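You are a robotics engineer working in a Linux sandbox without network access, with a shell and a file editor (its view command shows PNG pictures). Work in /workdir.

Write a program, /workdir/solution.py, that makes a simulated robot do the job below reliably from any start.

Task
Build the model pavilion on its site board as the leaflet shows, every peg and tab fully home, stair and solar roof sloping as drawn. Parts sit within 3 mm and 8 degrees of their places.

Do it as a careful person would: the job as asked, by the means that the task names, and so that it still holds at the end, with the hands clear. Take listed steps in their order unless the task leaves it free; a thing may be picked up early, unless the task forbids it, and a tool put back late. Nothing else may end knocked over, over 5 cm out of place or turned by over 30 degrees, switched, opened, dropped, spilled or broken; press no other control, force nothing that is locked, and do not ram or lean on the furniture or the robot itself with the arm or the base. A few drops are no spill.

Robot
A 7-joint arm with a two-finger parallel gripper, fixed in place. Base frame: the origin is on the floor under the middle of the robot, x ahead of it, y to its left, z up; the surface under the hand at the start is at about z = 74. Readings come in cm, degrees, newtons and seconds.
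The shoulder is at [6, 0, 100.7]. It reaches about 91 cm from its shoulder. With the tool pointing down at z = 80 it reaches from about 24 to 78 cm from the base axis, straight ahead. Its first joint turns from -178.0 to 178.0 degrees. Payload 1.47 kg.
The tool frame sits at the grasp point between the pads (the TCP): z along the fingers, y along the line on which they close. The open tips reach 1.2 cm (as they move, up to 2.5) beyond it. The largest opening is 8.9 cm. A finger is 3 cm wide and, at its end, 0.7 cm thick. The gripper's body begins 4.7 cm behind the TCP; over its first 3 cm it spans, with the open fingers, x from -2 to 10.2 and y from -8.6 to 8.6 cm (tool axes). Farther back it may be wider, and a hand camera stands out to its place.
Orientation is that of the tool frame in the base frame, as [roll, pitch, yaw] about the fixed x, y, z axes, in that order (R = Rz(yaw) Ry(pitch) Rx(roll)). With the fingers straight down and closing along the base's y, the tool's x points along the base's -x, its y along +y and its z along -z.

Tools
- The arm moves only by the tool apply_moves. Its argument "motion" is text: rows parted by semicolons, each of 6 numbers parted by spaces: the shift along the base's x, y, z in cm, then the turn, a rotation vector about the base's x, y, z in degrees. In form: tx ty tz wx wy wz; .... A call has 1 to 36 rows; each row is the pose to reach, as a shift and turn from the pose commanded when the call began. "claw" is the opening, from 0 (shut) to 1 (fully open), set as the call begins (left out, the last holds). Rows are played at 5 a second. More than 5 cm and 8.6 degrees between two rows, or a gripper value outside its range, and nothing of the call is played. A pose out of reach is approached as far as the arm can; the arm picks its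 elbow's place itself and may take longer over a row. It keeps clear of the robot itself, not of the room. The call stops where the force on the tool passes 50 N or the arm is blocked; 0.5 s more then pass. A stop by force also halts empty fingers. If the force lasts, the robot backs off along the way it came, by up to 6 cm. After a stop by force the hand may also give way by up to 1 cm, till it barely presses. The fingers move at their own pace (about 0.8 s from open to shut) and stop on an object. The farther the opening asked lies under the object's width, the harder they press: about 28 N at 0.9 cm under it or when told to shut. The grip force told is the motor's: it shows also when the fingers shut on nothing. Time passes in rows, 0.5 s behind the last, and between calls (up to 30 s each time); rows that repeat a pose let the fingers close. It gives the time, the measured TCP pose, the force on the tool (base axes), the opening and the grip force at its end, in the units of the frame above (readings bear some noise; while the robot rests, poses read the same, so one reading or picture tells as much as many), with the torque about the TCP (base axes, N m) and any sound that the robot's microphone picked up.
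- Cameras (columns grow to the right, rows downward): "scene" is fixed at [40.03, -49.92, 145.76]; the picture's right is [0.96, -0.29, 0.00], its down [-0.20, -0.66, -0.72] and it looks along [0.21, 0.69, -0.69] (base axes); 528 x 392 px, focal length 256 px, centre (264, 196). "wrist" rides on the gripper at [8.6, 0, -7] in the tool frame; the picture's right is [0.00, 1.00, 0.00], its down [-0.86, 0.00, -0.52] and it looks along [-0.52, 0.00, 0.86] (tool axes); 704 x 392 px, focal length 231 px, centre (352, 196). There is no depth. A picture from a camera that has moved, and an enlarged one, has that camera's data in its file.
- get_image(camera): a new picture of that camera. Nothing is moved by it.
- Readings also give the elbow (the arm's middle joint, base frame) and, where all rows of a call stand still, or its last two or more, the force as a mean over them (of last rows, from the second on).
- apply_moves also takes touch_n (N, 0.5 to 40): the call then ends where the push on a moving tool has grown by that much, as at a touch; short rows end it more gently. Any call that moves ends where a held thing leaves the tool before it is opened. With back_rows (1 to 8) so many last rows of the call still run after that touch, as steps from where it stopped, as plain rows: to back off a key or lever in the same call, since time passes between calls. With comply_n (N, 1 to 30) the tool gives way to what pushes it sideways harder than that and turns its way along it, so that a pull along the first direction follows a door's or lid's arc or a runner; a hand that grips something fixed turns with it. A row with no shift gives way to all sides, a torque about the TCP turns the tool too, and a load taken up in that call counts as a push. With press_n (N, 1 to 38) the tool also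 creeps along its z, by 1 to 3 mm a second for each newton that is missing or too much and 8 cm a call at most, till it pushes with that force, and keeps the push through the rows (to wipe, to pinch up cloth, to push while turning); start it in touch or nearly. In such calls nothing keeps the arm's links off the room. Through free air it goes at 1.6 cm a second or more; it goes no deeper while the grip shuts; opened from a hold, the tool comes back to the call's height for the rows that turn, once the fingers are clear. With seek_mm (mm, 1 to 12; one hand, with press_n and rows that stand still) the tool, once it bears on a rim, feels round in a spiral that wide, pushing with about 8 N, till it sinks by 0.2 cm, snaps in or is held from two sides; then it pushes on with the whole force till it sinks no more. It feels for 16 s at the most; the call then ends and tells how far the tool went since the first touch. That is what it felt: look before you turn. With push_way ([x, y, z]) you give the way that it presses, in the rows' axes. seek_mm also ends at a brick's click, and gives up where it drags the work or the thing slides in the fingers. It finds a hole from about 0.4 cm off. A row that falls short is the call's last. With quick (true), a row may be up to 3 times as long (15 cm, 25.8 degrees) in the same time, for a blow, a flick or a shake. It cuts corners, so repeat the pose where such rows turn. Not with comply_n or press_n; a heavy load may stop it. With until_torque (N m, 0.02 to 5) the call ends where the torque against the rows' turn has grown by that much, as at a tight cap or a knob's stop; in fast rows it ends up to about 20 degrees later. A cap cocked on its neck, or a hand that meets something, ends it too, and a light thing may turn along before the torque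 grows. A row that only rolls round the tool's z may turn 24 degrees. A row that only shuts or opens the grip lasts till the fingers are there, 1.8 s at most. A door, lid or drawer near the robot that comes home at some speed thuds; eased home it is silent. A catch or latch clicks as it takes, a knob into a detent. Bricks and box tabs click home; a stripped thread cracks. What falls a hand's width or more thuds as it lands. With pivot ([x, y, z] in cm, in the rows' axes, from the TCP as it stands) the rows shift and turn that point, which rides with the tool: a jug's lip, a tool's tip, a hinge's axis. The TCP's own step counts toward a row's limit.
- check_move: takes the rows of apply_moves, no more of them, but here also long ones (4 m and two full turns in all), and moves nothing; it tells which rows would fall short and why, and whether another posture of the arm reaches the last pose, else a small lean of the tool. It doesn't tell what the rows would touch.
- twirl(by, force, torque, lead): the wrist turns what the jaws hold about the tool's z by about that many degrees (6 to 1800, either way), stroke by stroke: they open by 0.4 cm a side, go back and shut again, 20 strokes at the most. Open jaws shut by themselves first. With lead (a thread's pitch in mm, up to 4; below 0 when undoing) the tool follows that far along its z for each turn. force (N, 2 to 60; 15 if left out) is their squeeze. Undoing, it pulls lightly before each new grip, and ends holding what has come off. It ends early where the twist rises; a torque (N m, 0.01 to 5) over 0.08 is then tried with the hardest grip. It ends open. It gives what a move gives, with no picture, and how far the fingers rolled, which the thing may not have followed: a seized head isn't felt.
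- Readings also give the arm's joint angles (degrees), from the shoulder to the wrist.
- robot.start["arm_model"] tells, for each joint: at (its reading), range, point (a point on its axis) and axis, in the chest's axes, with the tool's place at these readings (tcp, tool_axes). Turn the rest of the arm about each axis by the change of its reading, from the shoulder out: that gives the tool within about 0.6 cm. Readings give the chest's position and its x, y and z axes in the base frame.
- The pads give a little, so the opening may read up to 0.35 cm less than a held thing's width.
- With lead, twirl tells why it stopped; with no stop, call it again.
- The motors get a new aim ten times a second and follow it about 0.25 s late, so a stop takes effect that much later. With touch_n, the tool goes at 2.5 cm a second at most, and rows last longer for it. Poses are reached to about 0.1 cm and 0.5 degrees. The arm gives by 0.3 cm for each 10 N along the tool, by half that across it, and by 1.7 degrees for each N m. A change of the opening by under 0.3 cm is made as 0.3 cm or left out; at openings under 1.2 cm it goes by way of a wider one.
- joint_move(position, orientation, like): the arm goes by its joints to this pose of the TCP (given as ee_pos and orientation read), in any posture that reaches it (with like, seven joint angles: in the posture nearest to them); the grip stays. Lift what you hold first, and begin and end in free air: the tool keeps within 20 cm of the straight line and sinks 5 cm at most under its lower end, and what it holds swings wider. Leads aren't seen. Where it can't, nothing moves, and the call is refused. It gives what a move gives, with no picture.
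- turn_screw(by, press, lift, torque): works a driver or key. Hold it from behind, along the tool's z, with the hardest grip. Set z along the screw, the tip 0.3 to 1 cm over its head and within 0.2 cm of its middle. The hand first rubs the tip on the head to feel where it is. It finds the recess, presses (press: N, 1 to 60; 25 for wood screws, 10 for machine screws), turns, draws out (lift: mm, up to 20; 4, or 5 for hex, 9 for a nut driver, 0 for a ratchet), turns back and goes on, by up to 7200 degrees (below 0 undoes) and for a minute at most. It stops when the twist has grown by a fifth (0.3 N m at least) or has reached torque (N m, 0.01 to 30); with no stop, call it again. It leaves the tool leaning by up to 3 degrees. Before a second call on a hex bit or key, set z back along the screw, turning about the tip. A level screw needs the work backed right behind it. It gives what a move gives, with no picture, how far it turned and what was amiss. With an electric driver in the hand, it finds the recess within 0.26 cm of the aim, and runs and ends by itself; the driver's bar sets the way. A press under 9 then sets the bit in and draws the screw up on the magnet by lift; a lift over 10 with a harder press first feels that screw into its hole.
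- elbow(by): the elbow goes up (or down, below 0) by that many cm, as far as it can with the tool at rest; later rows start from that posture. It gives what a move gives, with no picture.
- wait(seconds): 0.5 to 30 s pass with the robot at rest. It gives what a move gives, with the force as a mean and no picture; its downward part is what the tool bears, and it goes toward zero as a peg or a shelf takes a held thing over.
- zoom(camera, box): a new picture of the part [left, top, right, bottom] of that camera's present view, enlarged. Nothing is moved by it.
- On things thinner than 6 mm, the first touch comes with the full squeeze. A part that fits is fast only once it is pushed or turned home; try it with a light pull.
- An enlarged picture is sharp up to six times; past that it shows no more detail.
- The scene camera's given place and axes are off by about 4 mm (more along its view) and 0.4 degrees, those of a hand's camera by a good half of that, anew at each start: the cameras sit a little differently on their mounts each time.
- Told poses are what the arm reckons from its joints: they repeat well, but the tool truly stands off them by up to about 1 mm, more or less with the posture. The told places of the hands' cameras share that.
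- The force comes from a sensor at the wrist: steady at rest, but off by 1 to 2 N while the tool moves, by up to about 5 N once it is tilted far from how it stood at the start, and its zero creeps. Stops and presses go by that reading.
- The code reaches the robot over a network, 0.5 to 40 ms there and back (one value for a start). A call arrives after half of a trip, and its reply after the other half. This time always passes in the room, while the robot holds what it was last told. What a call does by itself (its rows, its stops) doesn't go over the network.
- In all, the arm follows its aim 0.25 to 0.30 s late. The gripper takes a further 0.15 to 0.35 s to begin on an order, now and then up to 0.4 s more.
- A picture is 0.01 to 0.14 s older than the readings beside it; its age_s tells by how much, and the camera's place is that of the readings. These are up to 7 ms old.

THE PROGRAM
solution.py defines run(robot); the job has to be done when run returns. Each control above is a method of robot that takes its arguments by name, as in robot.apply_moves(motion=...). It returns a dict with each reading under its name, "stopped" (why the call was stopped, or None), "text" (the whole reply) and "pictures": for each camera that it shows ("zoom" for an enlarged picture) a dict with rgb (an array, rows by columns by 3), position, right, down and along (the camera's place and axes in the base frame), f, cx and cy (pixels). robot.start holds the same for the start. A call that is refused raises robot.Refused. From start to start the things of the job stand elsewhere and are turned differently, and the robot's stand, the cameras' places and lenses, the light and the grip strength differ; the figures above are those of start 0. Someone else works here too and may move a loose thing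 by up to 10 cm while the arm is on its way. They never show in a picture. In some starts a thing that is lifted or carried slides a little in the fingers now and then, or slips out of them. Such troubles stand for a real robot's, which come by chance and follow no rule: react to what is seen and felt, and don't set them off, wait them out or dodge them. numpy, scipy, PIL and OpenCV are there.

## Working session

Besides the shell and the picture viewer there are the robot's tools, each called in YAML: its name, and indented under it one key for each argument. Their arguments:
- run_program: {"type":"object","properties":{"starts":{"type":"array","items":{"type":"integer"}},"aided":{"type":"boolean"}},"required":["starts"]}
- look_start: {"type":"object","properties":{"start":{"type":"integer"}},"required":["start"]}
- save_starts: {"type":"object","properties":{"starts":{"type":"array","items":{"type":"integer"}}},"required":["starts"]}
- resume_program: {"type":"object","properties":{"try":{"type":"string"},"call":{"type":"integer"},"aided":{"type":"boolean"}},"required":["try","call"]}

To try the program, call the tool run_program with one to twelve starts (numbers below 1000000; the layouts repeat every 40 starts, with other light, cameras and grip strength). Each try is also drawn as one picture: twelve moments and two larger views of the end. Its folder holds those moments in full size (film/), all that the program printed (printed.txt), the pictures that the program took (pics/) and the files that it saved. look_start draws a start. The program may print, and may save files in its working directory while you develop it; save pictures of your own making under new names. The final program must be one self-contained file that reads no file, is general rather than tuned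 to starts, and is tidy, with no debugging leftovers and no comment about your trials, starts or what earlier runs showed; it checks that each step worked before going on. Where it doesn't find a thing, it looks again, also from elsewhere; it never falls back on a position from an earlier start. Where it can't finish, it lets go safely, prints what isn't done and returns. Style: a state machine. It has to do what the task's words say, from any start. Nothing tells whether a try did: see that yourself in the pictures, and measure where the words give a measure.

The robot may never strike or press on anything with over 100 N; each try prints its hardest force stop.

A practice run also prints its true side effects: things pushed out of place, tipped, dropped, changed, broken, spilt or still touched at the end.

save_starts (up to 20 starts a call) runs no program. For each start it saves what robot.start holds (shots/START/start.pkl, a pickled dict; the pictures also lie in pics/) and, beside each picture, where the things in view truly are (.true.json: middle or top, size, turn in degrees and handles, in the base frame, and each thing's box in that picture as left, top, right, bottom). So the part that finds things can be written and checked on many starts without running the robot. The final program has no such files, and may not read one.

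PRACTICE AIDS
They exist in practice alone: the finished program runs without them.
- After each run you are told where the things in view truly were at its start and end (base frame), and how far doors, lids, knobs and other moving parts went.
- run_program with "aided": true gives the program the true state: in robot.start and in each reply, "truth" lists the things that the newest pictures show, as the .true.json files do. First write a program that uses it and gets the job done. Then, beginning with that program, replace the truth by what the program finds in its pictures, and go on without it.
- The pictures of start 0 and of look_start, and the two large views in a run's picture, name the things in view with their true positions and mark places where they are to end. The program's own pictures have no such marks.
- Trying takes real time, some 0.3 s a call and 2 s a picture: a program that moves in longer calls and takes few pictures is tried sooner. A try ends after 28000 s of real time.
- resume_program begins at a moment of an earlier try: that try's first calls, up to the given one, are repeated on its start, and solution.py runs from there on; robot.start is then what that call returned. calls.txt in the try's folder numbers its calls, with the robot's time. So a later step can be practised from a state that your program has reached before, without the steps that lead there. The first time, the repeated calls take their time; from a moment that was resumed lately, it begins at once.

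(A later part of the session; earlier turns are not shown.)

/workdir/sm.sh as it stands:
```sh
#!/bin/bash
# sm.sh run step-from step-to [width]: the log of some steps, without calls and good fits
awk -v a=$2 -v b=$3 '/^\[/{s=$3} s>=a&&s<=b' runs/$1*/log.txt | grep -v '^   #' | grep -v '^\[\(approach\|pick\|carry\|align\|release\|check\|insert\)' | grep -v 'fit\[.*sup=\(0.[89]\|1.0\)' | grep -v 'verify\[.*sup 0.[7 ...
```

```bash
cd /workdir; ./sm.sh 034_start46 0 0 | tail -22; ./sm.sh 034_start46 19 19 | head -20; echo; ./sm.sh 034_start49 14 14 | head
```

```text
 find round tree: 1.78 [33.5 24.18 76.76] yaw -5 tilt 0 sup 0.95 7.9s
 find pointed tree: 1.63 [43.2 56.47 77.48] yaw 1 tilt 0 sup 0.92 1.9s
 find solar roof: 1.46 [52.81 10.91 75.1] yaw 162 tilt 0 sup 0.95 8.0s
 find lift core: 1.51 [41.81 17.53 76.45] yaw 89 tilt 0 sup 0.86 27.3s
 find lantern: 1.42 [73.35 -11. 75.19] yaw -1 tilt 1 sup 0.90 2.2s
[choose] step 0 call 84 t=47 real=157
 grasp lift core G [0. 0. 4.3] z [0. 0. -1.] w 2.6 costs 0.51 0.02 0.00 play 1.3 1.3 lean 0>0 seat
 !! stop #94  16: the held thing left the tool [53.55, 35.35, 83.44]
[recover] step 0 call 94 t=95 real=185
[search] step 0 call 96 t=98 real=187
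 find lift core: 1.49 [54.49 34.3 77.11] yaw -56 tilt 90 sup 0.82 4.8s
[choose] step 0 call 117 t=111 real=209
 grasp lift core G [0. 1.8 2.25] z [0. -1. -0.] w 2.6 costs 0.59 0.00 0.28 play 1.3 1.3 lean 0>0 rest [43.59 18.83 75.28] [0. -1. -0.]
[lay_down] step 0 call 135 t=162 real=279
[choose] step 0 call 141 t=169 real=285
 grasp lift core G [0. -2.05 4.3] z [0. 0.71 -0.71] w 2.6 costs 0.86 2.95 2.27 play 1.3 1.3 lean 45>45 rest [44.37 17.08 74.53] [-0. -0. -1.]
[lay_down] step 0 call 161 t=228 real=364
[choose] step 0 call 167 t=235 real=369
 grasp lift core G [0. 0. 4.3] z [0. 0. -1.] w 2.6 costs 0.51 0.07 0.00 play 1.3 1.3 lean 0>0 seat
 == seated lift core [-0.02 -0.02 -0.03] [0.17 -0.15 0.09] in tool [-0.03 0. 0.03] calls 5 -> release
[choose] step 0 call 189 t=264 real=393
 grasp orange wall G [0. 0. 4.12] z [0. 0. -1.] w 4.8 costs 0.60 0.74 0.00 play 0.6 1.3 lean 1>0 seat
 !! gone[approach] #623 round tree [33.5 24.17 76.78]
 fit[confirm] #623 round tree: d=[-0.26 0.22 0.1] r=[0.2 -2.38 0.12] sup=0.21 n=312 at [33.24 24.39 74.65] tilt 2.3
[search] step 19 call 623 t=968 real=1199
 find round tree: 1.60 [32.16 21.18 75.25] yaw -66 tilt 83 sup 0.82 1.3s
[choose] step 19 call 644 t=982 real=1219
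 grasp round tree G [-1.85 0. 4.3] z [0.71 0. -0.71] w 3.0 costs 1.63 1.68 3.80 play 1.3 0.9 lean 38>45 seat
 == seated round tree [0.03 0.03 0.03] [0.36 -0.15 -0.] in tool [0.04 0.03 0.] calls 2 -> release
 fit[check] #667 round tree: d=[0.04 0.02 -0.01] r=[0.11 -0.37 -0.08] sup=0.76 n=256 at [50.58 26.17 75.8] tilt 0.3
[choose] step 19 call 667 t=1027 real=1261

[back_off] step 14 call 385 t=523 real=668
[search] step 14 call 386 t=525 real=670
 find solar roof: 1.54 [48.52 -42.04 75.12] yaw 168 tilt 1 sup 0.99 2.4s
[choose] step 14 call 407 t=540 real=689
 grasp solar roof G [0. 0. 2.85] z [0. 0. -1.] w 3.6 costs 1.30 0.04 0.25 play 1.3 1.3 lean 1>0 seat
 == seated solar roof [0.15 -0.06 -0.09] [0.1 -0.13 0.25] in tool [0.06 -0.15 0.09] calls 2 -> release
[choose] step 14 call 426 t=572 real=727
 grasp lantern G [0. 0. 2.83] z [0. 0. -1.] w 1.5 costs 1.31 0.00 0.04 play 1.3 1.3 lean 0>0 seat
```

run_program:
  starts: [50,52,53,54]

```text
start 50: the program ran to its end; ended at 742 s after 506 calls; force stops 0; side effects: none; picture: runs/035_start50/film.png
truly, at the start (base frame, cm): model site board middle [47.0, -15.0, 74.9], turned -90.0 degrees; grey lift core middle [62.3, -11.7, 76.5], turned 21.0 degrees; white column middle [36.7, 26.4, 77.2], turned -99.0 degrees; white column middle [35.9, 21.5, 77.2], turned -99.0 degrees; white column middle [35.1, 16.6, 77.2], turned -99.0 degrees; white column middle [34.3, 11.6, 77.2], turned -99.0 degrees; orange wall middle [42.0, 24.6, 76.9], turned -99.0 degrees; yellow end wall middle [41.8, -33.3, 77.2], turned -89.0 degrees; teal window screen middle [36.2, -37.0, 76.9], turned -89.0 degrees; round tree middle [32.4, -1.8, 76.8], turned -137.0 degrees; orange wall middle [40.8, 17.5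, 76.9], turned -99.0 degrees; yellow end wall middle [41.9, -37.8, 77.2], turned -89.0 degrees; teal window screen middle [32.2, -37.1, 76.9], turned -89.0 degrees; round tree middle [29.7, -9.2, 76.8], turned 51.0 degrees; pointed tree middle [27.7, 15.7, 77.5], turned -171.0 degrees; red stair middle [54.8, -54.5, 76.8], turned 126.0 degrees
truly, at the end (base frame, cm): model site board middle [46.9, -15.0, 74.9], turned -90.0 degrees; yellow end wall middle [48.5, -6.2, 83.0], turned -90.0 degrees; round tree middle [39.9, -17.5, 78.0], turned 69.0 degrees; yellow end wall middle [48.5, -19.0, 83.0], turned -90.0 degrees; teal window screen middle [44.5, -12.5, 82.7], turned -90.0 degrees; round tree middle [39.9, -6.5, 78.0], turned -51.0 degrees; pointed tree middle [41.4, -26.0, 78.7], turned 99.0 degrees; solar roof middle [48.5, -16.1, 86.4], turned -90.0 degrees; gold lantern middle [48.5, -10.6, 90.1], turned 73.0 degrees; white upper floor middle [48.5, -12.5, 82.7], turned 90.0 degrees; grey roof middle [48.5, -12.5, 86.1], turned -90.0 degrees; blue dome middle [48.5, -10.6, 87.8], turned 149.0 degrees; leaflet middle [79.3, -20.6, 87.3], turned -93.0 degrees; model parts holder middle [38.5, -41.4, 74.5], turned -89.0 degrees; model parts holder middle [40.9, 18.1, 74.5], turned -99.0 degrees
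built 20 real 861 s

start 52: the program ran to its end; ended at 756 s after 502 calls; force stops 0; side effects: none; picture: runs/035_start52/film.png
truly, at the start (base frame, cm): model site board middle [47.8, -3.5, 74.9], turned -83.0 degrees; grey lift core middle [52.9, 16.8, 76.5], turned -112.0 degrees; white column middle [33.2, 30.5, 77.2], turned -90.0 degrees; white column middle [33.2, 25.5, 77.2], turned -90.0 degrees; white column middle [33.2, 20.5, 77.2], turned -90.0 degrees; white column middle [33.2, 15.5, 77.2], turned -90.0 degrees; orange wall middle [38.7, 29.5, 76.9], turned -90.0 degrees; yellow end wall middle [39.1, -25.2, 77.2], turned -93.0 degrees; teal window screen middle [33.2, -28.4, 76.9], turned -93.0 degrees; round tree middle [30.5, 5.6, 76.8], turned 69.0 degrees; orange wall middle [38.7, 22.3, 76.9], turned -90.0 degrees; yellow end wall middle [38.9, -29.7, 77.2], turned -93.0 degrees; teal window screen middle [29.2, -28.2, 76.9], turned -93.0 degrees; round tree middle [54.8, 32.3, 76.8], turned 166.0 degrees; pointed tree middle [32.2, -10.5, 77.5], turned 168.0 degrees; red stair middle [48.2, -54.6, 76.8], turned 19.0 degrees
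truly, at the end (base frame, cm): model site board middle [47.8, -3.5, 74.9], turned -83.0 degrees; yellow end wall middle [48.3, 5.4, 83.0], turned 97.0 degrees; round tree middle [41.2, -6.9, 78.0], turned -103.0 degrees; orange wall middle [44.8, 0.4, 77.7], turned -83.0 degrees; yellow end wall middle [49.9, -7.3, 83.0], turned -83.0 degrees; teal window screen middle [45.1, -1.4, 82.7], turned -83.0 degrees; round tree middle [39.8, 4.0, 78.0], turned 129.0 degrees; pointed tree middle [43.7, -15.1, 78.7], turned 142.0 degrees; solar roof middle [49.5, -4.4, 86.4], turned -83.0 degrees; gold lantern middle [48.8, 1.1, 90.1], turned 75.0 degrees; white upper floor middle [49.1, -0.9, 82.7], turned -83.0 degrees; grey roof middle [49.1, -0.9, 86.1], turned -83.0 degrees; blue dome middle [48.8, 1.1, 87.8], turned -102.0 degrees; leaflet middle [78.5, -5.4, 87.3], turned -93.0 degrees; model parts holder middle [38.7, 23.0, 74.5], turned -90.0 degrees; model parts holder middle [35.2, -33.0, 74.5], turned -93.0 degrees
built 20 real 856 s

start 53: the program ran to its end; ended at 8 s after 9 calls; force stops 0; side effects: none; picture: runs/035_start53/film.png
truly, at the start (base frame, cm): model site board middle [43.6, 26.5, 74.9], turned -45.0 degrees; grey lift core middle [25.1, 31.1, 75.3], turned 79.0 degrees; white column middle [8.1, 44.9, 77.2], turned -45.0 degrees; white column middle [11.7, 41.4, 77.2], turned -45.0 degrees; white column middle [15.2, 37.8, 77.2], turned -45.0 degrees; white column middle [18.7, 34.3, 77.2], turned -45.0 degrees; orange wall middle [12.7, 48.1, 76.9], turned -45.0 degrees; yellow end wall middle [54.7, 10.2, 77.2], turned -43.0 degrees; teal window screen middle [53.3, 3.7, 76.9], turned -43.0 degrees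; round tree middle [8.7, 37.5, 76.8], turned -6.0 degrees; orange wall middle [17.8, 43.0, 76.9], turned -45.0 degrees; yellow end wall middle [57.9, 7.1, 77.2], turned -43.0 degrees; teal window screen middle [50.5, 0.8, 76.9], turned -43.0 degrees; round tree middle [38.6, 45.6, 76.8], turned 96.0 degrees; pointed tree middle [25.9, 47.9, 77.5], turned 129.0 degrees; red stair middle [36.0, 13.1, 76.8], turned -12.0 degrees
truly, at the end (base frame, cm): model site board middle [43.6, 26.5, 74.9], turned -45.0 degrees; grey lift core middle [25.1, 31.1, 75.3], turned 79.0 degrees; white column middle [8.1, 44.9, 77.2], turned -45.0 degrees; white column middle [11.7, 41.4, 77.2], turned -45.0 degrees; white column middle [15.2, 37.8, 77.2], turned -45.0 degrees; white column middle [18.7, 34.3, 77.2], turned -45.0 degrees; orange wall middle [12.7, 48.1, 76.9], turned -45.0 degrees; yellow end wall middle [54.7, 10.2, 77.2], turned -43.0 degrees; teal window screen middle [53.3, 3.7, 76.9], turned -43.0 degrees; round tree middle [8.7, 37.5, 76.8], turned -6.0 degrees; orange wall middle [17.8, 43.0, 76.9], turned -45.0 degrees; yellow end wall middle [57.9, 7.1, 77.2], turned -43.0 degrees; teal window screen middle [50.5, 0.8, 76.9], turned -43.0 degrees; round tree middle [38.6, 45.6, 76.8], turned 96.0 degrees; pointed tree middle [25.9, 47.9, 77.5], turned 129.0 degrees; red stair middle [36.0, 13.1, 76.8], turned -12.0 degrees
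survey failed: need at least one array to concatenate
Not done, as a step kept failing: lift core, orange wall, orange wall, column, column, column, column, upper floor, yellow end wall, yellow end wall, window screen, window screen, roof, dome, solar roof, lantern, stair, pointed tree, round tree, round tree
built 0 real 7 s

start 54: the program ran to its end; ended at 772 s after 512 calls; force stops 0; side effects: none; picture: runs/035_start54/film.png
truly, at the start (base frame, cm): model site board middle [37.2, 33.4, 74.9], turned -45.0 degrees; grey lift core middle [44.2, 49.4, 76.5], turned 87.0 degrees; orange wall middle [5.7, 55.2, 76.9], turned -45.0 degrees; yellow end wall middle [48.2, 15.0, 77.2], turned -47.0 degrees; teal window screen middle [46.4, 8.6, 76.9], turned -47.0 degrees; round tree middle [-3.9, 62.1, 76.8], turned -153.0 degrees; orange wall middle [10.8, 50.1, 76.9], turned -45.0 degrees; yellow end wall middle [51.2, 11.7, 77.2], turned -47.0 degrees; teal window screen middle [43.4, 5.9, 76.9], turned -47.0 degrees; round tree middle [26.4, 52.1, 76.8], turned 141.0 degrees; pointed tree middle [14.4, 38.6, 77.5], turned 111.0 degrees; red stair middle [51.2, 39.4, 76.8], turned -50.0 degrees; solar roof middle [33.1, 16.9, 75.1], turned 110.0 degrees; gold lantern middle [71.5, 6.8, 75.2], turned -105.0 degrees; white upper floor middle [18.4, 68.9, 76.5], turned 97.0 degrees; grey roof middle [62.8, 23.4, 74.9], turned 22.0 degrees
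truly, at the end (base frame, cm): model site board middle [37.2, 33.3, 74.9], turned -45.0 degrees; yellow end wall middle [32.0, 40.7, 83.0], turned 135.0 degrees; round tree middle [34.0, 26.6, 78.0], turned 162.0 degrees; yellow end wall middle [41.1, 31.7, 83.0], turned -45.0 degrees; round tree middle [26.2, 34.3, 78.0], turned -82.0 degrees; pointed tree middle [41.0, 21.6, 78.7], turned 22.0 degrees; solar roof middle [39.0, 33.8, 86.4], turned -45.0 degrees; gold lantern middle [35.1, 37.6, 90.1], turned -59.0 degrees; white upper floor middle [36.5, 36.2, 82.7], turned -45.0 degrees; grey roof middle [36.5, 36.2, 86.1], turned -45.0 degrees; blue dome middle [35.1, 37.6, 87.8], turned 33.0 degrees; leaflet middle [61.2, 60.4, 87.3], turned -41.0 degrees; model parts holder middle [10.3, 50.6, 74.5], turned -45.0 degrees; model parts holder middle [51.0, 6.8, 74.5], turned -47.0 degrees
built 20 real 891 s
```

```bash
cd /workdir; cut -c1-250 runs/035_start53/log.txt; cat runs/035_start53/calls.txt | cut -c1-200; ls runs/035_start53/pics; cat src/e_find.py
```

```text
[survey] step 0 call 0 t=0 real=0
   #1 apply_moves n=2 last=[0.00 0.00 7.50 0.00 0.00 0.00] {'claw': 0.0} -> p=[41.6, -21.52, 110.0] o=[179.8, -0.1, 180.0] F=[0.3, -0.2, -0.2] w=0.0 g=22.5 el=130.39 q=[-44, -12, 11, 108, 2, 84, 147] 
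   #2 joint_move n=1 last=[] {} -> p=[49.09, -26.06, 110.73] o=[-180.0, -28.0, -31.3] F=[-0.3, 0.4, -0.2] w=0.0 g=23.0 el=130.32 q=[-29, -16, -2, 121, -1, 47, 1] 
   #3 apply_moves n=2 last=[-0.03 -0.03 -0.01 -0.00 0.00 0.15] {'claw': 0.0} -> p=[49.01, -26.1, 110.74] o=[-180.0, -28.0, -30.8] F=[-0.4, 0.3, -0.1] w=0.0 g=23.0 el=130.29 q=[-29, -16, -2, 121, 0, 47, 0] 
[finish] step 0 call 8 t=6 real=7
   #9 apply_moves n=2 last=[0.00 0.00 0.00 0.00 0.00 0.00] {} -> p=[49.01, -26.11, 110.74] o=[-180.0, -28.0, -30.8] F=[-0.4, 0.2, -0.2] w=0.0 g=22.5 el=130.29 q=[-29, -16, -2, 121, 0, 47, 0] 
1 1.5 s apply_moves
2 5.2 s joint_move
3 6.1 s apply_moves
4 6.2 s get_image
5 6.2 s zoom
6 6.3 s zoom
7 6.3 s zoom
8 6.4 s zoom
9 7.5 s apply_moves
000_scene.json
000_scene.png
000_wrist.json
000_wrist.png
005_wrist.json
005_wrist.png
006_zoom.json
006_zoom.png
007_zoom.json
007_zoom.png
008_zoom.json
008_zoom.png
009_zoom.json
009_zoom.png

# ---------------------------------------------------------------- finding things
LIKELY, SURE = 0.9, 1.35     # merits of a find: its share of fitting colour plus its share of fitting edges
CLEAR = 0.62                 # the least share of fitting edges of a thing that is there
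STILL = np.array([0.15, 0.15, 0.1, 1.5, 1.5, 2.0])      # spread for a thing that was measured before


def dropped(points, eye, z):
    """Where the lines from the eye through the points meet that height."""
    return eye + (points - eye) * (z - eye[2]) / np.minimum(points[:, 2:] - eye[2], -0.5)


def loose_spread(kind, leaning):
    """How far a pose that came from colours alone may be off."""
    large = kind.shape.radius > 7
    lean = (4.0 if large else 7.0) if leaning else (0.5 if large else 4.0)
    return np.array([0.3, 0.3, 0.4 if leaning else 0.15, lean, lean, min(8.0, 30 / kind.shape.radius)])


def unlike(things, degrees, count):
    """The first so many of the things that are turned from each other by more than that."""
    found = []
    for thing in things:
        if len(found) < count and all(apart(thing.kind, thing.T, other.T)[1] > degrees for other in found):
            found.append(thing)
    return found


class Table:
    """The table's top: its height and its outline as far as it was seen."""

    def __init__(self, z, pictures, corner):
        self.z = z
        wood = np.max([p.flatten(p.map('table') * p.unhidden, np.r_[corner, z], 1.0, (240, 240)) for p in pictures], 0)
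        wood = cv2.morphologyEx((wood > 0.6).astype(np.uint8), cv2.MORPH_OPEN, np.ones((3, 3)))
        wood = cv2.morphologyEx(cv2.morphologyEx(wood, cv2.MORPH_CLOSE, np.ones((5, 5))), cv2.MORPH_OPEN, np.ones((6, 6)))
        patches = sorted(cv2.findContours(wood, cv2.RETR_EXTERNAL, cv2.CHAIN_APPROX_SIMPLE)[0], key=cv2.contourArea)
        large = [p for p in patches if cv2.contourArea(p) > 0.3 * cv2.contourArea(patches[-1])]
        self.outline = (cv2.convexHull(np.vstack(large))[:, 0] + 0.5 + corner).astype(np.float32)

    def inside(self, point):
        """How far the point lies inside the outline."""
        return cv2.pointPolygonTest(self.outline, (float(point[0]), float(point[1])), True)

    def places(self, shoulder):
        """Points spread over the part of the top that the arm can reach."""
        points = [np.r_[shoulder[:2] + radius * turn(Z, bearing)[:2, 0], self.z]
                  for bearing in range(-90, 91, 30) for radius in (32, 62)]
        return [p for p in points if self.inside(p) > 0]

    def covers(self, picture, height=0.0):
        """The pixels that show the top, or what stands on it up to that height and juts out by half as much."""
        rim = np.vstack([along_edge(a, b, 3) for a, b in zip(self.outline, np.roll(self.outline, 1, 0))] + [self.outline])
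        rim = (np.insert(rim, 2, self.z, axis=1)[:, None] + box(height, height, (0, height))).reshape(-1, 3)
        ahead = apply(inv(picture.T), rim)[:, 2] > 1
        canvas = np.zeros(picture.size[::-1], np.uint8)
        cv2.fillConvexPoly(canvas, cv2.convexHull(picture.project(rim[ahead]).astype(np.int32)), 1)
        return canvas > 0


class Finder:
    """Looks in some pictures for things that the known ones don't account for. phantoms: finds that proved false."""

    def __init__(self, pictures, table, known, phantoms=()):
        self.pictures, self.table, self.known, self.phantoms = pictures, table, list(known), phantoms
        self.flats = [t for t in known if t.kind in FLAT_KINDS and tilt_of(t.T) < 5]
        self.seen = {p: p.unhidden & table.covers(p, 5) for p in pictures}
        self.open = {p: self.unclaimed(p) for p in pictures}

    def unclaimed(self, picture):
        """The pixels of a colour that neither a known thing nor the floor has there, or among edges that none has."""
        colours, edges = reduce(np.logical_or, map(picture.claim, self.known), np.zeros((2, *picture.size[::-1]), bool))
        colours = colours | ~self.table.covers(picture) & (np.maximum(picture.map('pale'), picture.map('grey')) > 0.2)
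        strange = picture.edges & self.seen[picture] & colours & ~edges
        gap = 3.4 * picture.f / max(picture.eye[2] - self.table.z - 2, 12)
        return self.seen[picture] & (~colours | bridged(strange, gap) & ~edges)

    def ground(self, points):
        """The height of the table, or of the highest flat thing, under each point."""
        z = np.full(len(points), self.table.z)
        for thing in self.flats:
            low, high = thing.kind.shape.blocks[0]
            local = apply(inv(thing.T), points)
            over = ((local > low) & (local < high))[:, :2].all(1)
            z = np.where(over, np.maximum(z, thing.T[2, 3] + high[2]), z)
        return z

    def strike(self, picture, uv, over):
        """Where the pixel's ray first comes that near to the ground."""
        levels = sorted([t.T[2, 3] + t.kind.shape.blocks[0, 1, 2] for t in self.flats] + [self.table.z], reverse=True)
        points = np.array([picture.cast(uv, z + over) for z in levels])
        return points[np.argmax(self.ground(points) > np.array(levels) - 0.01)]

    def spots(self, kind, colour):
        """Places where patches of that colour lie which may belong to the kind, the likeliest first."""
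        extent = np.sort(np.ptp(kind.shape.points, axis=0))
        over = min(extent[1], np.ptp(kind.shape.points[:, 2])) / 2
        found = []
        for picture in self.pictures:
            patch = ((picture.map(colour) > 0.5) & self.open[picture]).astype(np.uint8)
            scale = picture.f / (picture.eye[2] - self.table.z - over)
            gap, sliver = (max(2, int(cm * scale)) for cm in (min(0.13 * kind.shape.radius, 0.7), 0.25))
            patch = cv2.morphologyEx(patch, cv2.MORPH_CLOSE, np.ones((gap, gap)))
            patch = cv2.morphologyEx(patch, cv2.MORPH_OPEN, np.ones((sliver + 1, sliver + 1)))
            _, _, stats, centres = cv2.connectedComponentsWithStats(patch)
            for area, centre in zip(stats[1:, cv2.CC_STAT_AREA], centres[1:]):
                spot = self.strike(picture, centre, over)
                share = area / picture.scale(spot) ** 2 / (extent[1] * extent[2] * 0.7)
                if 0.08 < share < 8 and self.table.inside(spot) > -3:
                    found.append((min(share, 1 / share), spot))
        spots, near = [], 0.5 * kind.shape.radius + 1
        votes = [sum(v for v, other in found if np.linalg.norm(spot - other) < near) + vote for vote, spot in found]
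        for i in np.argsort(votes)[::-1]:
            if all(np.linalg.norm(found[i][1] - other) > near for other in spots):
                spots.append(found[i][1])
        return spots

    def match(self, things, spot, slide):
        """Slides each thing by up to that far to where its colours fit best: (gain, share that fits, thing)."""
        kind = things[0].kind
        palette, cell = kind.shape.palette, kind.shape.radius / 18
        inner, slide = 30, int(slide / cell)
        outer = 2 * (inner + slide)
        corner = spot - np.array([1, 1, 0]) * outer / 2 * cell
        views = []
        showing = [p for p in self.pictures if p.shows(spot, -kind.shape.radius * p.scale(spot) / 2)]
        for picture in sorted(showing, key=lambda p: np.linalg.norm(p.eye - spot))[:4]:
            maps = {c: picture.flatten(picture.map(c), corner, cell, (outer, outer)) for c in palette + [kind.colour]}
            maps[kind.colour] = cv2.morphologyEx(maps[kind.colour], cv2.MORPH_CLOSE, np.ones((3, 3)))
            seen, unclaimed = (picture.flatten(m[picture].astype(np.uint8), corner, cell, (outer, outer)).astype(np.float32)
                               for m in (self.seen, self.open))
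            mine = np.max(list(maps.values()), 0)
            layers = [np.clip((4 * maps[c] + 2 * mine) / 3 - 1, -1 if c == kind.colour else -0.25, 1) * (c in COLOURS)
                      for c in palette] + [-maps[kind.colour]]
            views.append((picture.eye, [layer * unclaimed for layer in layers] + [seen]))
        found = []
        for thing in things if views else ():
            gain, area, whole = 0, 0, 1
            for eye, layers in views:
                canvas = paint(thing, eye, lambda p: (dropped(p, eye, spot[2]) - spot)[:, :2] / cell + inner, (2 * inner,) * 2)
                masks = [canvas == n + 1 for n in range(len(palette))] + [grown(canvas, 4) & (canvas == 0), canvas > 0]
                sums = [cv2.matchTemplate(layer, mask.astype(np.float32), cv2.TM_CCORR) for layer, mask in zip(layers, masks)]
                gain, area, whole = gain + sum(sums[:-1]), area + sums[-1], max(whole, masks[-1].sum())
            row, column = np.unravel_index(np.argmax(gain), gain.shape)
            slid = Thing(kind, shifted(thing.T, np.array([column - slide, row - slide, 0]) * cell))
            found.append((float(gain[row, column]), float(gain[row, column] / max(area[row, column], 0.5 * whole)), slid))
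        return sorted(found, key=lambda f: -f[0])

    def merit(self, thing):
        """How well a fitted thing suits the pictures; colour can't make up for edges that are missing."""
        colour = sum(share for _, share, _ in self.match([thing], thing.middle, 0))
        return thing.support + colour - 5 * max(CLEAR - thing.support, 0)

    def guesses(self, kind, spot):
        """The kind resting at the spot in every way; over a flat thing also with its peg sunk in."""
        step, ground = 15 if kind.shape.radius < 7 else 7.5, self.ground(spot[None])[0]
        ways = [(R, ground) for R, _ in kind.rests]
        if kind.shape.radius > 12:
            ways = [(np.eye(3), self.table.z)]
        elif ground > self.table.z:
            ways.append((np.eye(3), ground - PEG))
        for R, z in ways:
            period = 360 if abs(R[2, 2]) < 0.999 else 360 / kind.turns if kind.turns else 1
            for yaw in np.arange(0, period, step):
                yield Thing(kind, kind.resting(turn(Z, yaw) @ R, *spot[:2], z))

    def leaning(self, matches):
        """Matches in any attitude, as of a thing that leans on another, bred from the given ones."""
        rng, kind = np.random.default_rng(0), matches[0][2].kind
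        for degrees in (25, 15, 8, 4):
            tries, best = [], [thing for _, _, thing in matches[:60]]
            for parent in (best[:3] + unlike(best, 40, 4)) * 12:
                R = Rotation.from_rotvec(np.radians(rng.normal(0, degrees, 3))).as_matrix() @ parent.T[:3, :3]
                T = kind.resting(R, *parent.middle[:2], 0)
                points = apply(T, kind.shape.cloud)
                tries.append(Thing(kind, shifted(T, Z * (self.ground(points) - points[:, 2]).max())))
            matches = sorted(matches + self.match(tries, matches[0][2].middle, 1.0), key=lambda m: -m[0])
        return matches

    def possible(self, thing):
        """Whether the thing is on the table and takes no known thing's room."""
        shape = thing.kind.shape
        inner = apply(thing.T, shape.middle + 0.7 * (shape.cloud - shape.middle))
        taken = np.any([other.kind.shape.depth(apply(inv(other.T), inner)) > 0.1 for other in self.known], 0)
        return self.table.inside(thing.middle) > -2 and taken.mean() < 0.12

    def haunts(self, thing):
        """Whether this is a weak find where one of its kind has proved false before."""
        near = (np.linalg.norm(t.middle - thing.middle) < 1.5 * t.kind.shape.radius for t in self.phantoms if t.kind is thing.kind)
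        return thing.support < 0.78 and any(near)

    def best_of(self, fitted):
        """The thing that best suits the pictures and accounts for most edges, and its merit."""
        most = max([t.edges for t in fitted], default=0) + 1
        return max([(t, self.merit(t)) for t in fitted], default=(None, 0.0),
                   key=lambda r: r[1] + (r[0].support - 0.4) * r[0].edges / most + 0.08 * (tilt_of(r[0].T) < 20))

    def refined(self, matches, leaning):
        """The best of the unlike matches, fitted."""
        good = (t for gain, share, t in matches[:80] if share > 0.1 and gain > 0.7 * matches[0][0] and self.possible(t))
        return [fit(t, self.pictures, self.known, loose_spread(t.kind, leaning)) for t in unlike(good, 25, 6)]

    def at(self, kind, spot):
        """The best thing of that kind near the spot and its merit."""
        matches = self.match(list(self.guesses(kind, spot)), spot, 0.7 * kind.shape.radius + 1.2)
        fitted = self.refined(matches, False)
        best, merit = self.best_of(fitted)
        if (merit < LIKELY or best.support < 0.8) and kind.shape.radius < 12 and matches and matches[0][1] > 0.2:
            best, merit = self.best_of(fitted + self.refined(self.leaning(matches), True))
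        if best is None or best.support < 0.45 or kind.shape.radius > 12:
            return best, merit
        best = max(best, fit(best, self.pictures, self.known, loose_spread(kind, True)), key=lambda t: t.support)
        return self.confirm(best, 0.0)

    def likeliest(self, thing, margin):
        """The thing, or a lookalike turn of it for which the pictures show more edges, by that many cm."""
        rivals = [Thing(thing.kind, thing.T @ T) for T in thing.kind.lookalikes]
        rivals = [fit(t, self.pictures, self.known, STILL) for t in rivals
                  if apply(t.T, t.kind.shape.points)[:, 2].min() > self.table.z - 0.3 and self.possible(t)]
        leads = [(evidence(t, thing, self.pictures, self.known) - evidence(thing, t, self.pictures, self.known), t)
                 for t in rivals if t.support > thing.support - 0.25]
        return max([(margin, thing)] + leads, key=lambda lead: lead[0])[1]

    def confirm(self, thing, margin=1.5):
        """The thing measured anew, and its merit."""
        thing = self.likeliest(fit(thing, self.pictures, self.known, STILL), margin)
        return thing, self.merit(thing)

    def find(self, kind):
        """The best thing of that kind and its merit."""
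        best = None, 0.0
        for colour in dict.fromkeys([kind.colour, kind.shape.palette[0]]):
            for spot in self.spots(kind, colour)[:6] if best[1] < LIKELY else ():
                thing, merit = self.at(kind, spot)
                if merit > best[1] and not self.haunts(thing):
                    best = thing, merit
                if best[1] > SURE:
                    break
        return best


def find_leaflet(pictures, table, shoulder):
    """The leaflet, a pale sheet that stands on the table and faces the robot, or None."""
    layers = {p: ((p.map('paper') - 2 * p.map('table') + 0.3) * p.unhidden, (p.map('table') - p.map('paper')) * p.unhidden)
              for p in pictures}

    def rim(inward):
        points = [(x, inward) for x in np.linspace(-19, 19, 12)]
        points += [(side * (21 - inward), up) for side in (1, -1) for up in np.linspace(1.5, 16, 6)]
        return np.array(points) @ [X, SHEET_UP]

    def scores(places, margin):
        c, s = np.cos(np.radians(places[:, 2:])), np.sin(np.radians(places[:, 2:]))
        total = 0
        for i, probes in enumerate((np.vstack([rim(margin), rim(4 * margin)]), rim(-margin))):
            x, y, z = probes.T
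            points = np.dstack([places[:, :1] + c * x - s * y, places[:, 1:2] + s * x + c * y, table.z + z + 0 * c])
            for picture in pictures:
                uv = (picture.project(points) - 0.5).astype(np.float32)
                total = total + cv2.remap(layers[picture][i], uv[..., 0], uv[..., 1], cv2.INTER_LINEAR).mean(1)
        return total

    low, high = table.outline.min(0), table.outline.max(0)
    places = np.array([(x, y, np.degrees(np.arctan2(y - shoulder[1], x - shoulder[0])) - 90 + aside)
                       for x in np.arange(low[0], high[0], 2.5) for y in np.arange(low[1], high[1], 2.5)
                       if table.inside((x, y)) > 0 for aside in range(-70, 71, 10)])
    rng = np.random.default_rng(0)
    for margin in (2.0, 1.4, 0.8, 0.4, 0.25, 0.25):
        rated = np.concatenate([scores(chunk, margin) for chunk in np.array_split(places, len(places) // 4000 + 1)])
        best = places[np.argsort(-rated)[:20]]
        places = np.repeat(best, 60, 0) + rng.normal(size=(1200, 3)) * [0.7, 0.7, 2.2] * margin
    return Thing(LEAFLET, level(*best[0, :2], table.z, best[0, 2])) if rated.max() > 3 else None
```

```bash
cd /workdir; cat src/d_see.py | sed -n 1,175p; python3 -c "
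import cv2,numpy as np
a=cv2.imread('runs/035_start53/pics/005_wrist.png'); b=cv2.imread('runs/035_start53/pics/000_scene.png')
cv2.imwrite('tmp/a.png',np.hstack([a,b]))"
```

```text
# ---------------------------------------------------------------- pictures
TABLE_RGB = np.array([180.0, 160.0, 125.0])
WARM = (-70, 150)
COLOURS = {     # ranges of hue, saturation and value, once the picture is balanced on the table
    'table': [((26, 52), (0.22, 0.48), (0.35, 2))],
    'cream': [((25, 70), (0.11, 0.27), (0.58, 2))],
    'white': [(WARM, (-1, 0.21), (0.55, 2))],
    'pale': [(WARM, (-1, 0.24), (0.3, 2))],
    'paper': [(WARM, (-1, 0.19), (0.5, 2))],
    'grey': [(WARM, (-1, 0.17), (0.3, 0.68)), (WARM, (-1, 0.3), (0.12, 0.5))],
    'dark': [(WARM, (-1, 0.22), (0.1, 0.5))],
    'red': [((-20, 9), (0.5, 2), (0.15, 2))],
    'orange': [((9, 27), (0.6, 2), (0.2, 2))],
    'brown': [((15, 42), (0.4, 0.8), (0.1, 0.52))],
    'gold': [((29, 52), (0.52, 2), (0.25, 2))],
    'yellow': [((30, 55), (0.56, 2), (0.25, 2))],
    'green': [((65, 150), (0.28, 2), (0.1, 2))],
    'teal': [((150, 200), (0.2, 2), (0.12, 2))],
    'blue': [((200, 275), (0.09, 2), (0.12, 2))],
}
SOFTNESS = (5.0, 0.06, 0.08)
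SWELL = 0.02    # by about this much a thing may look larger or smaller all round than its model


@dataclass(eq=False)
class Thing:
    """A thing at a pose. edges: how many points of its edges the last fit looked for; support: the share it found."""
    kind: Kind
    T: np.ndarray
    support: float = 0.0
    edges: float = 0.0

    @property
    def middle(self):
        return apply(self.T, self.kind.shape.middle)


def hsv_of(rgb):
    hsv = cv2.cvtColor(rgb.astype(np.float32) / 255, cv2.COLOR_RGB2HSV)
    hsv[..., 0] = np.where(hsv[..., 1] < 0.09, 40, wrap(hsv[..., 0] - 120) + 120)
    return hsv


def likeness(hsv, colour):
    """From 0 to 1: how well each pixel suits the colour."""
    inside = [np.minimum.reduce([np.minimum(hsv[..., i] - low, high - hsv[..., i]) / SOFTNESS[i]
                                 for i, (low, high) in enumerate(ranges)]) for ranges in COLOURS[colour]]
    return np.clip(np.maximum.reduce(inside) + 0.5, 0, 1).astype(np.float32)


def faces_of(thing, eye):
    """The thing's coloured patches in the order of painting: the colour and points that span each."""
    shape, local = thing.kind.shape, apply(inv(thing.T), eye)
    solids = sorted(shape.solids, key=lambda s: -np.linalg.norm(np.clip(local, s.points.min(0), s.points.max(0)) - local))
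    patches = []
    for solid in solids:
        patches.append((solid.colour, solid.points, True))
        patches += [(colour, outline, False) for colour, outline, normal in shape.marks_on[solid]
                    if normal @ (local - outline[0]) > 0]
    return [(colour, apply(thing.T, points), convex) for colour, points, convex in patches]


def paint(thing, eye, project, size):
    """A picture of the thing in which each pixel holds its colour's number in the thing's palette, from 1."""
    canvas = np.zeros(size[::-1], np.uint8)
    for colour, points, convex in faces_of(thing, eye):
        corners = np.clip((project(points) - 0.5) * 8, -1e6, 1e6).astype(np.int32)
        cv2.fillPoly(canvas, [cv2.convexHull(corners) if convex else corners], thing.kind.shape.palette.index(colour) + 1, shift=3)
    return canvas


def grown(mask, by):
    return cv2.dilate(mask.astype(np.uint8), cv2.getStructuringElement(cv2.MORPH_ELLIPSE, (2 * by + 1,) * 2)) > 0


def bridged(mask, gap):
    """The mask with gaps of up to that many pixels filled."""
    near = cv2.distanceTransform((~mask).astype(np.uint8), cv2.DIST_L2, 5) < gap / 2
    return cv2.distanceTransform(near.astype(np.uint8), cv2.DIST_L2, 5) > gap / 2


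def camera_of(raw):
    return pose(raw['position'], Rotation.from_matrix(np.c_[raw['right'], raw['down'], raw['along']]).as_matrix())


class Picture:
    """A picture of the hand's camera. mount: the camera's true pose in the frame that the robot tells for it."""

    def __init__(self, raw, tool, opening, mount):
        self.told = camera_of(raw)
        self.T = self.told @ mount
        self.f, self.centre = raw['f'], np.array([raw['cx'], raw['cy']])
        self.rgb = np.clip(raw['rgb'], 0, 255).astype(np.uint8)
        self.size = self.rgb.shape[1::-1]
        self.tool, self.opening = tool, opening
        self.claims = {}

    def remount(self, mount):
        self.T = self.told @ mount
        self.claims.clear()

    @property
    def eye(self):
        return self.T[:3, 3]

    def project(self, points, camera=None):
        local = apply(inv(self.T if camera is None else camera), points)
        return self.f * local[..., :2] / np.maximum(local[..., 2:], 0.3) + self.centre

    def shows(self, points, border=0):
        uv = self.project(points)
        return ((uv > border) & (uv < np.array(self.size) - border)).all(-1)

    def scale(self, point):
        """Pixels to a cm at that point."""
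        return self.f / max((point - self.eye) @ self.T[:3, 2], 1.0)

    def cast(self, uv, z):
        """Where the pixel's ray meets that height."""
        ray = self.T[:3, :3] @ np.r_[(np.asarray(uv) - self.centre) / self.f, 1]
        return self.eye + ray * (z - self.eye[2]) / min(ray[2], -0.05)

    def flatten(self, image, corner, cell, size):
        """The image as it falls on a level grid with that first corner, cell and size."""
        grid = corner + np.insert(np.dstack(np.meshgrid(*map(np.arange, size))) + 0.5, 2, 0, axis=2) * cell
        uv = (self.project(grid) - 0.5).astype(np.float32)
        return cv2.remap(image, uv[..., 0], uv[..., 1], cv2.INTER_LINEAR)

    @cached_property
    def fingers(self):
        return [Solid('black', apply(self.tool, box(*block.T))) for block in hand_blocks(self.opening)[:9]]

    @cached_property
    def unhidden(self):
        """The pixels that the hand leaves free."""
        canvas = np.zeros(self.size[::-1], np.uint8)
        for solid in self.fingers:
            cv2.fillConvexPoly(canvas, cv2.convexHull(self.project(solid.points).astype(np.int32)), 1)
        return ~grown(canvas, int(self.f / 50))

    @cached_property
    def colours(self):
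        rgb = cv2.GaussianBlur(self.rgb.astype(np.float32), (0, 0), 0.8)
        sample = rgb[::4, ::4]
        wood = sample[likeness(hsv_of(sample), 'table') > 0.6]
        if len(wood) > sample[..., 0].size / 25:
            rgb = rgb * TABLE_RGB / np.median(wood, 0)
        hsv = hsv_of(rgb)
        return {colour: (255 * likeness(hsv, colour)).astype(np.uint8) for colour in COLOURS}

    def map(self, colour):
        return self.colours.get(colour, np.zeros(self.size[::-1], np.uint8)) / np.float32(255)

    @cached_property
    def tones(self):
        """The picture on a scale that shows dark edges as well as bright ones."""
        return np.sqrt(self.rgb + np.float32(10)) * 16

    @cached_property
    def edges(self):
        """The pixels on sharp edges, which soft shadows don't have."""
        fine, coarse = (np.linalg.norm(np.gradient(cv2.GaussianBlur(self.tones, (0, 0), blur), axis=(0, 1)), axis=(0, 3))
                        for blur in (1.0, 3.0))
        return fine - coarse > 1.2 + 2 * np.median(fine)

    def claim(self, thing):
        """Two masks: the pixels whose colour the thing accounts for, and those where it may show edges."""
        key = (thing.kind, thing.T.tobytes())
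        if key not in self.claims:
            masks = np.zeros((2, *self.size[::-1]), bool)
            if self.shows(apply(thing.T, thing.kind.shape.cloud)).any():
                canvas = paint(thing, self.eye, self.project, self.size)
                slack = int(np.clip(0.3 * self.scale(thing.middle), 2, 8))
                for number, colour in enumerate(thing.kind.shape.palette, 1):
```

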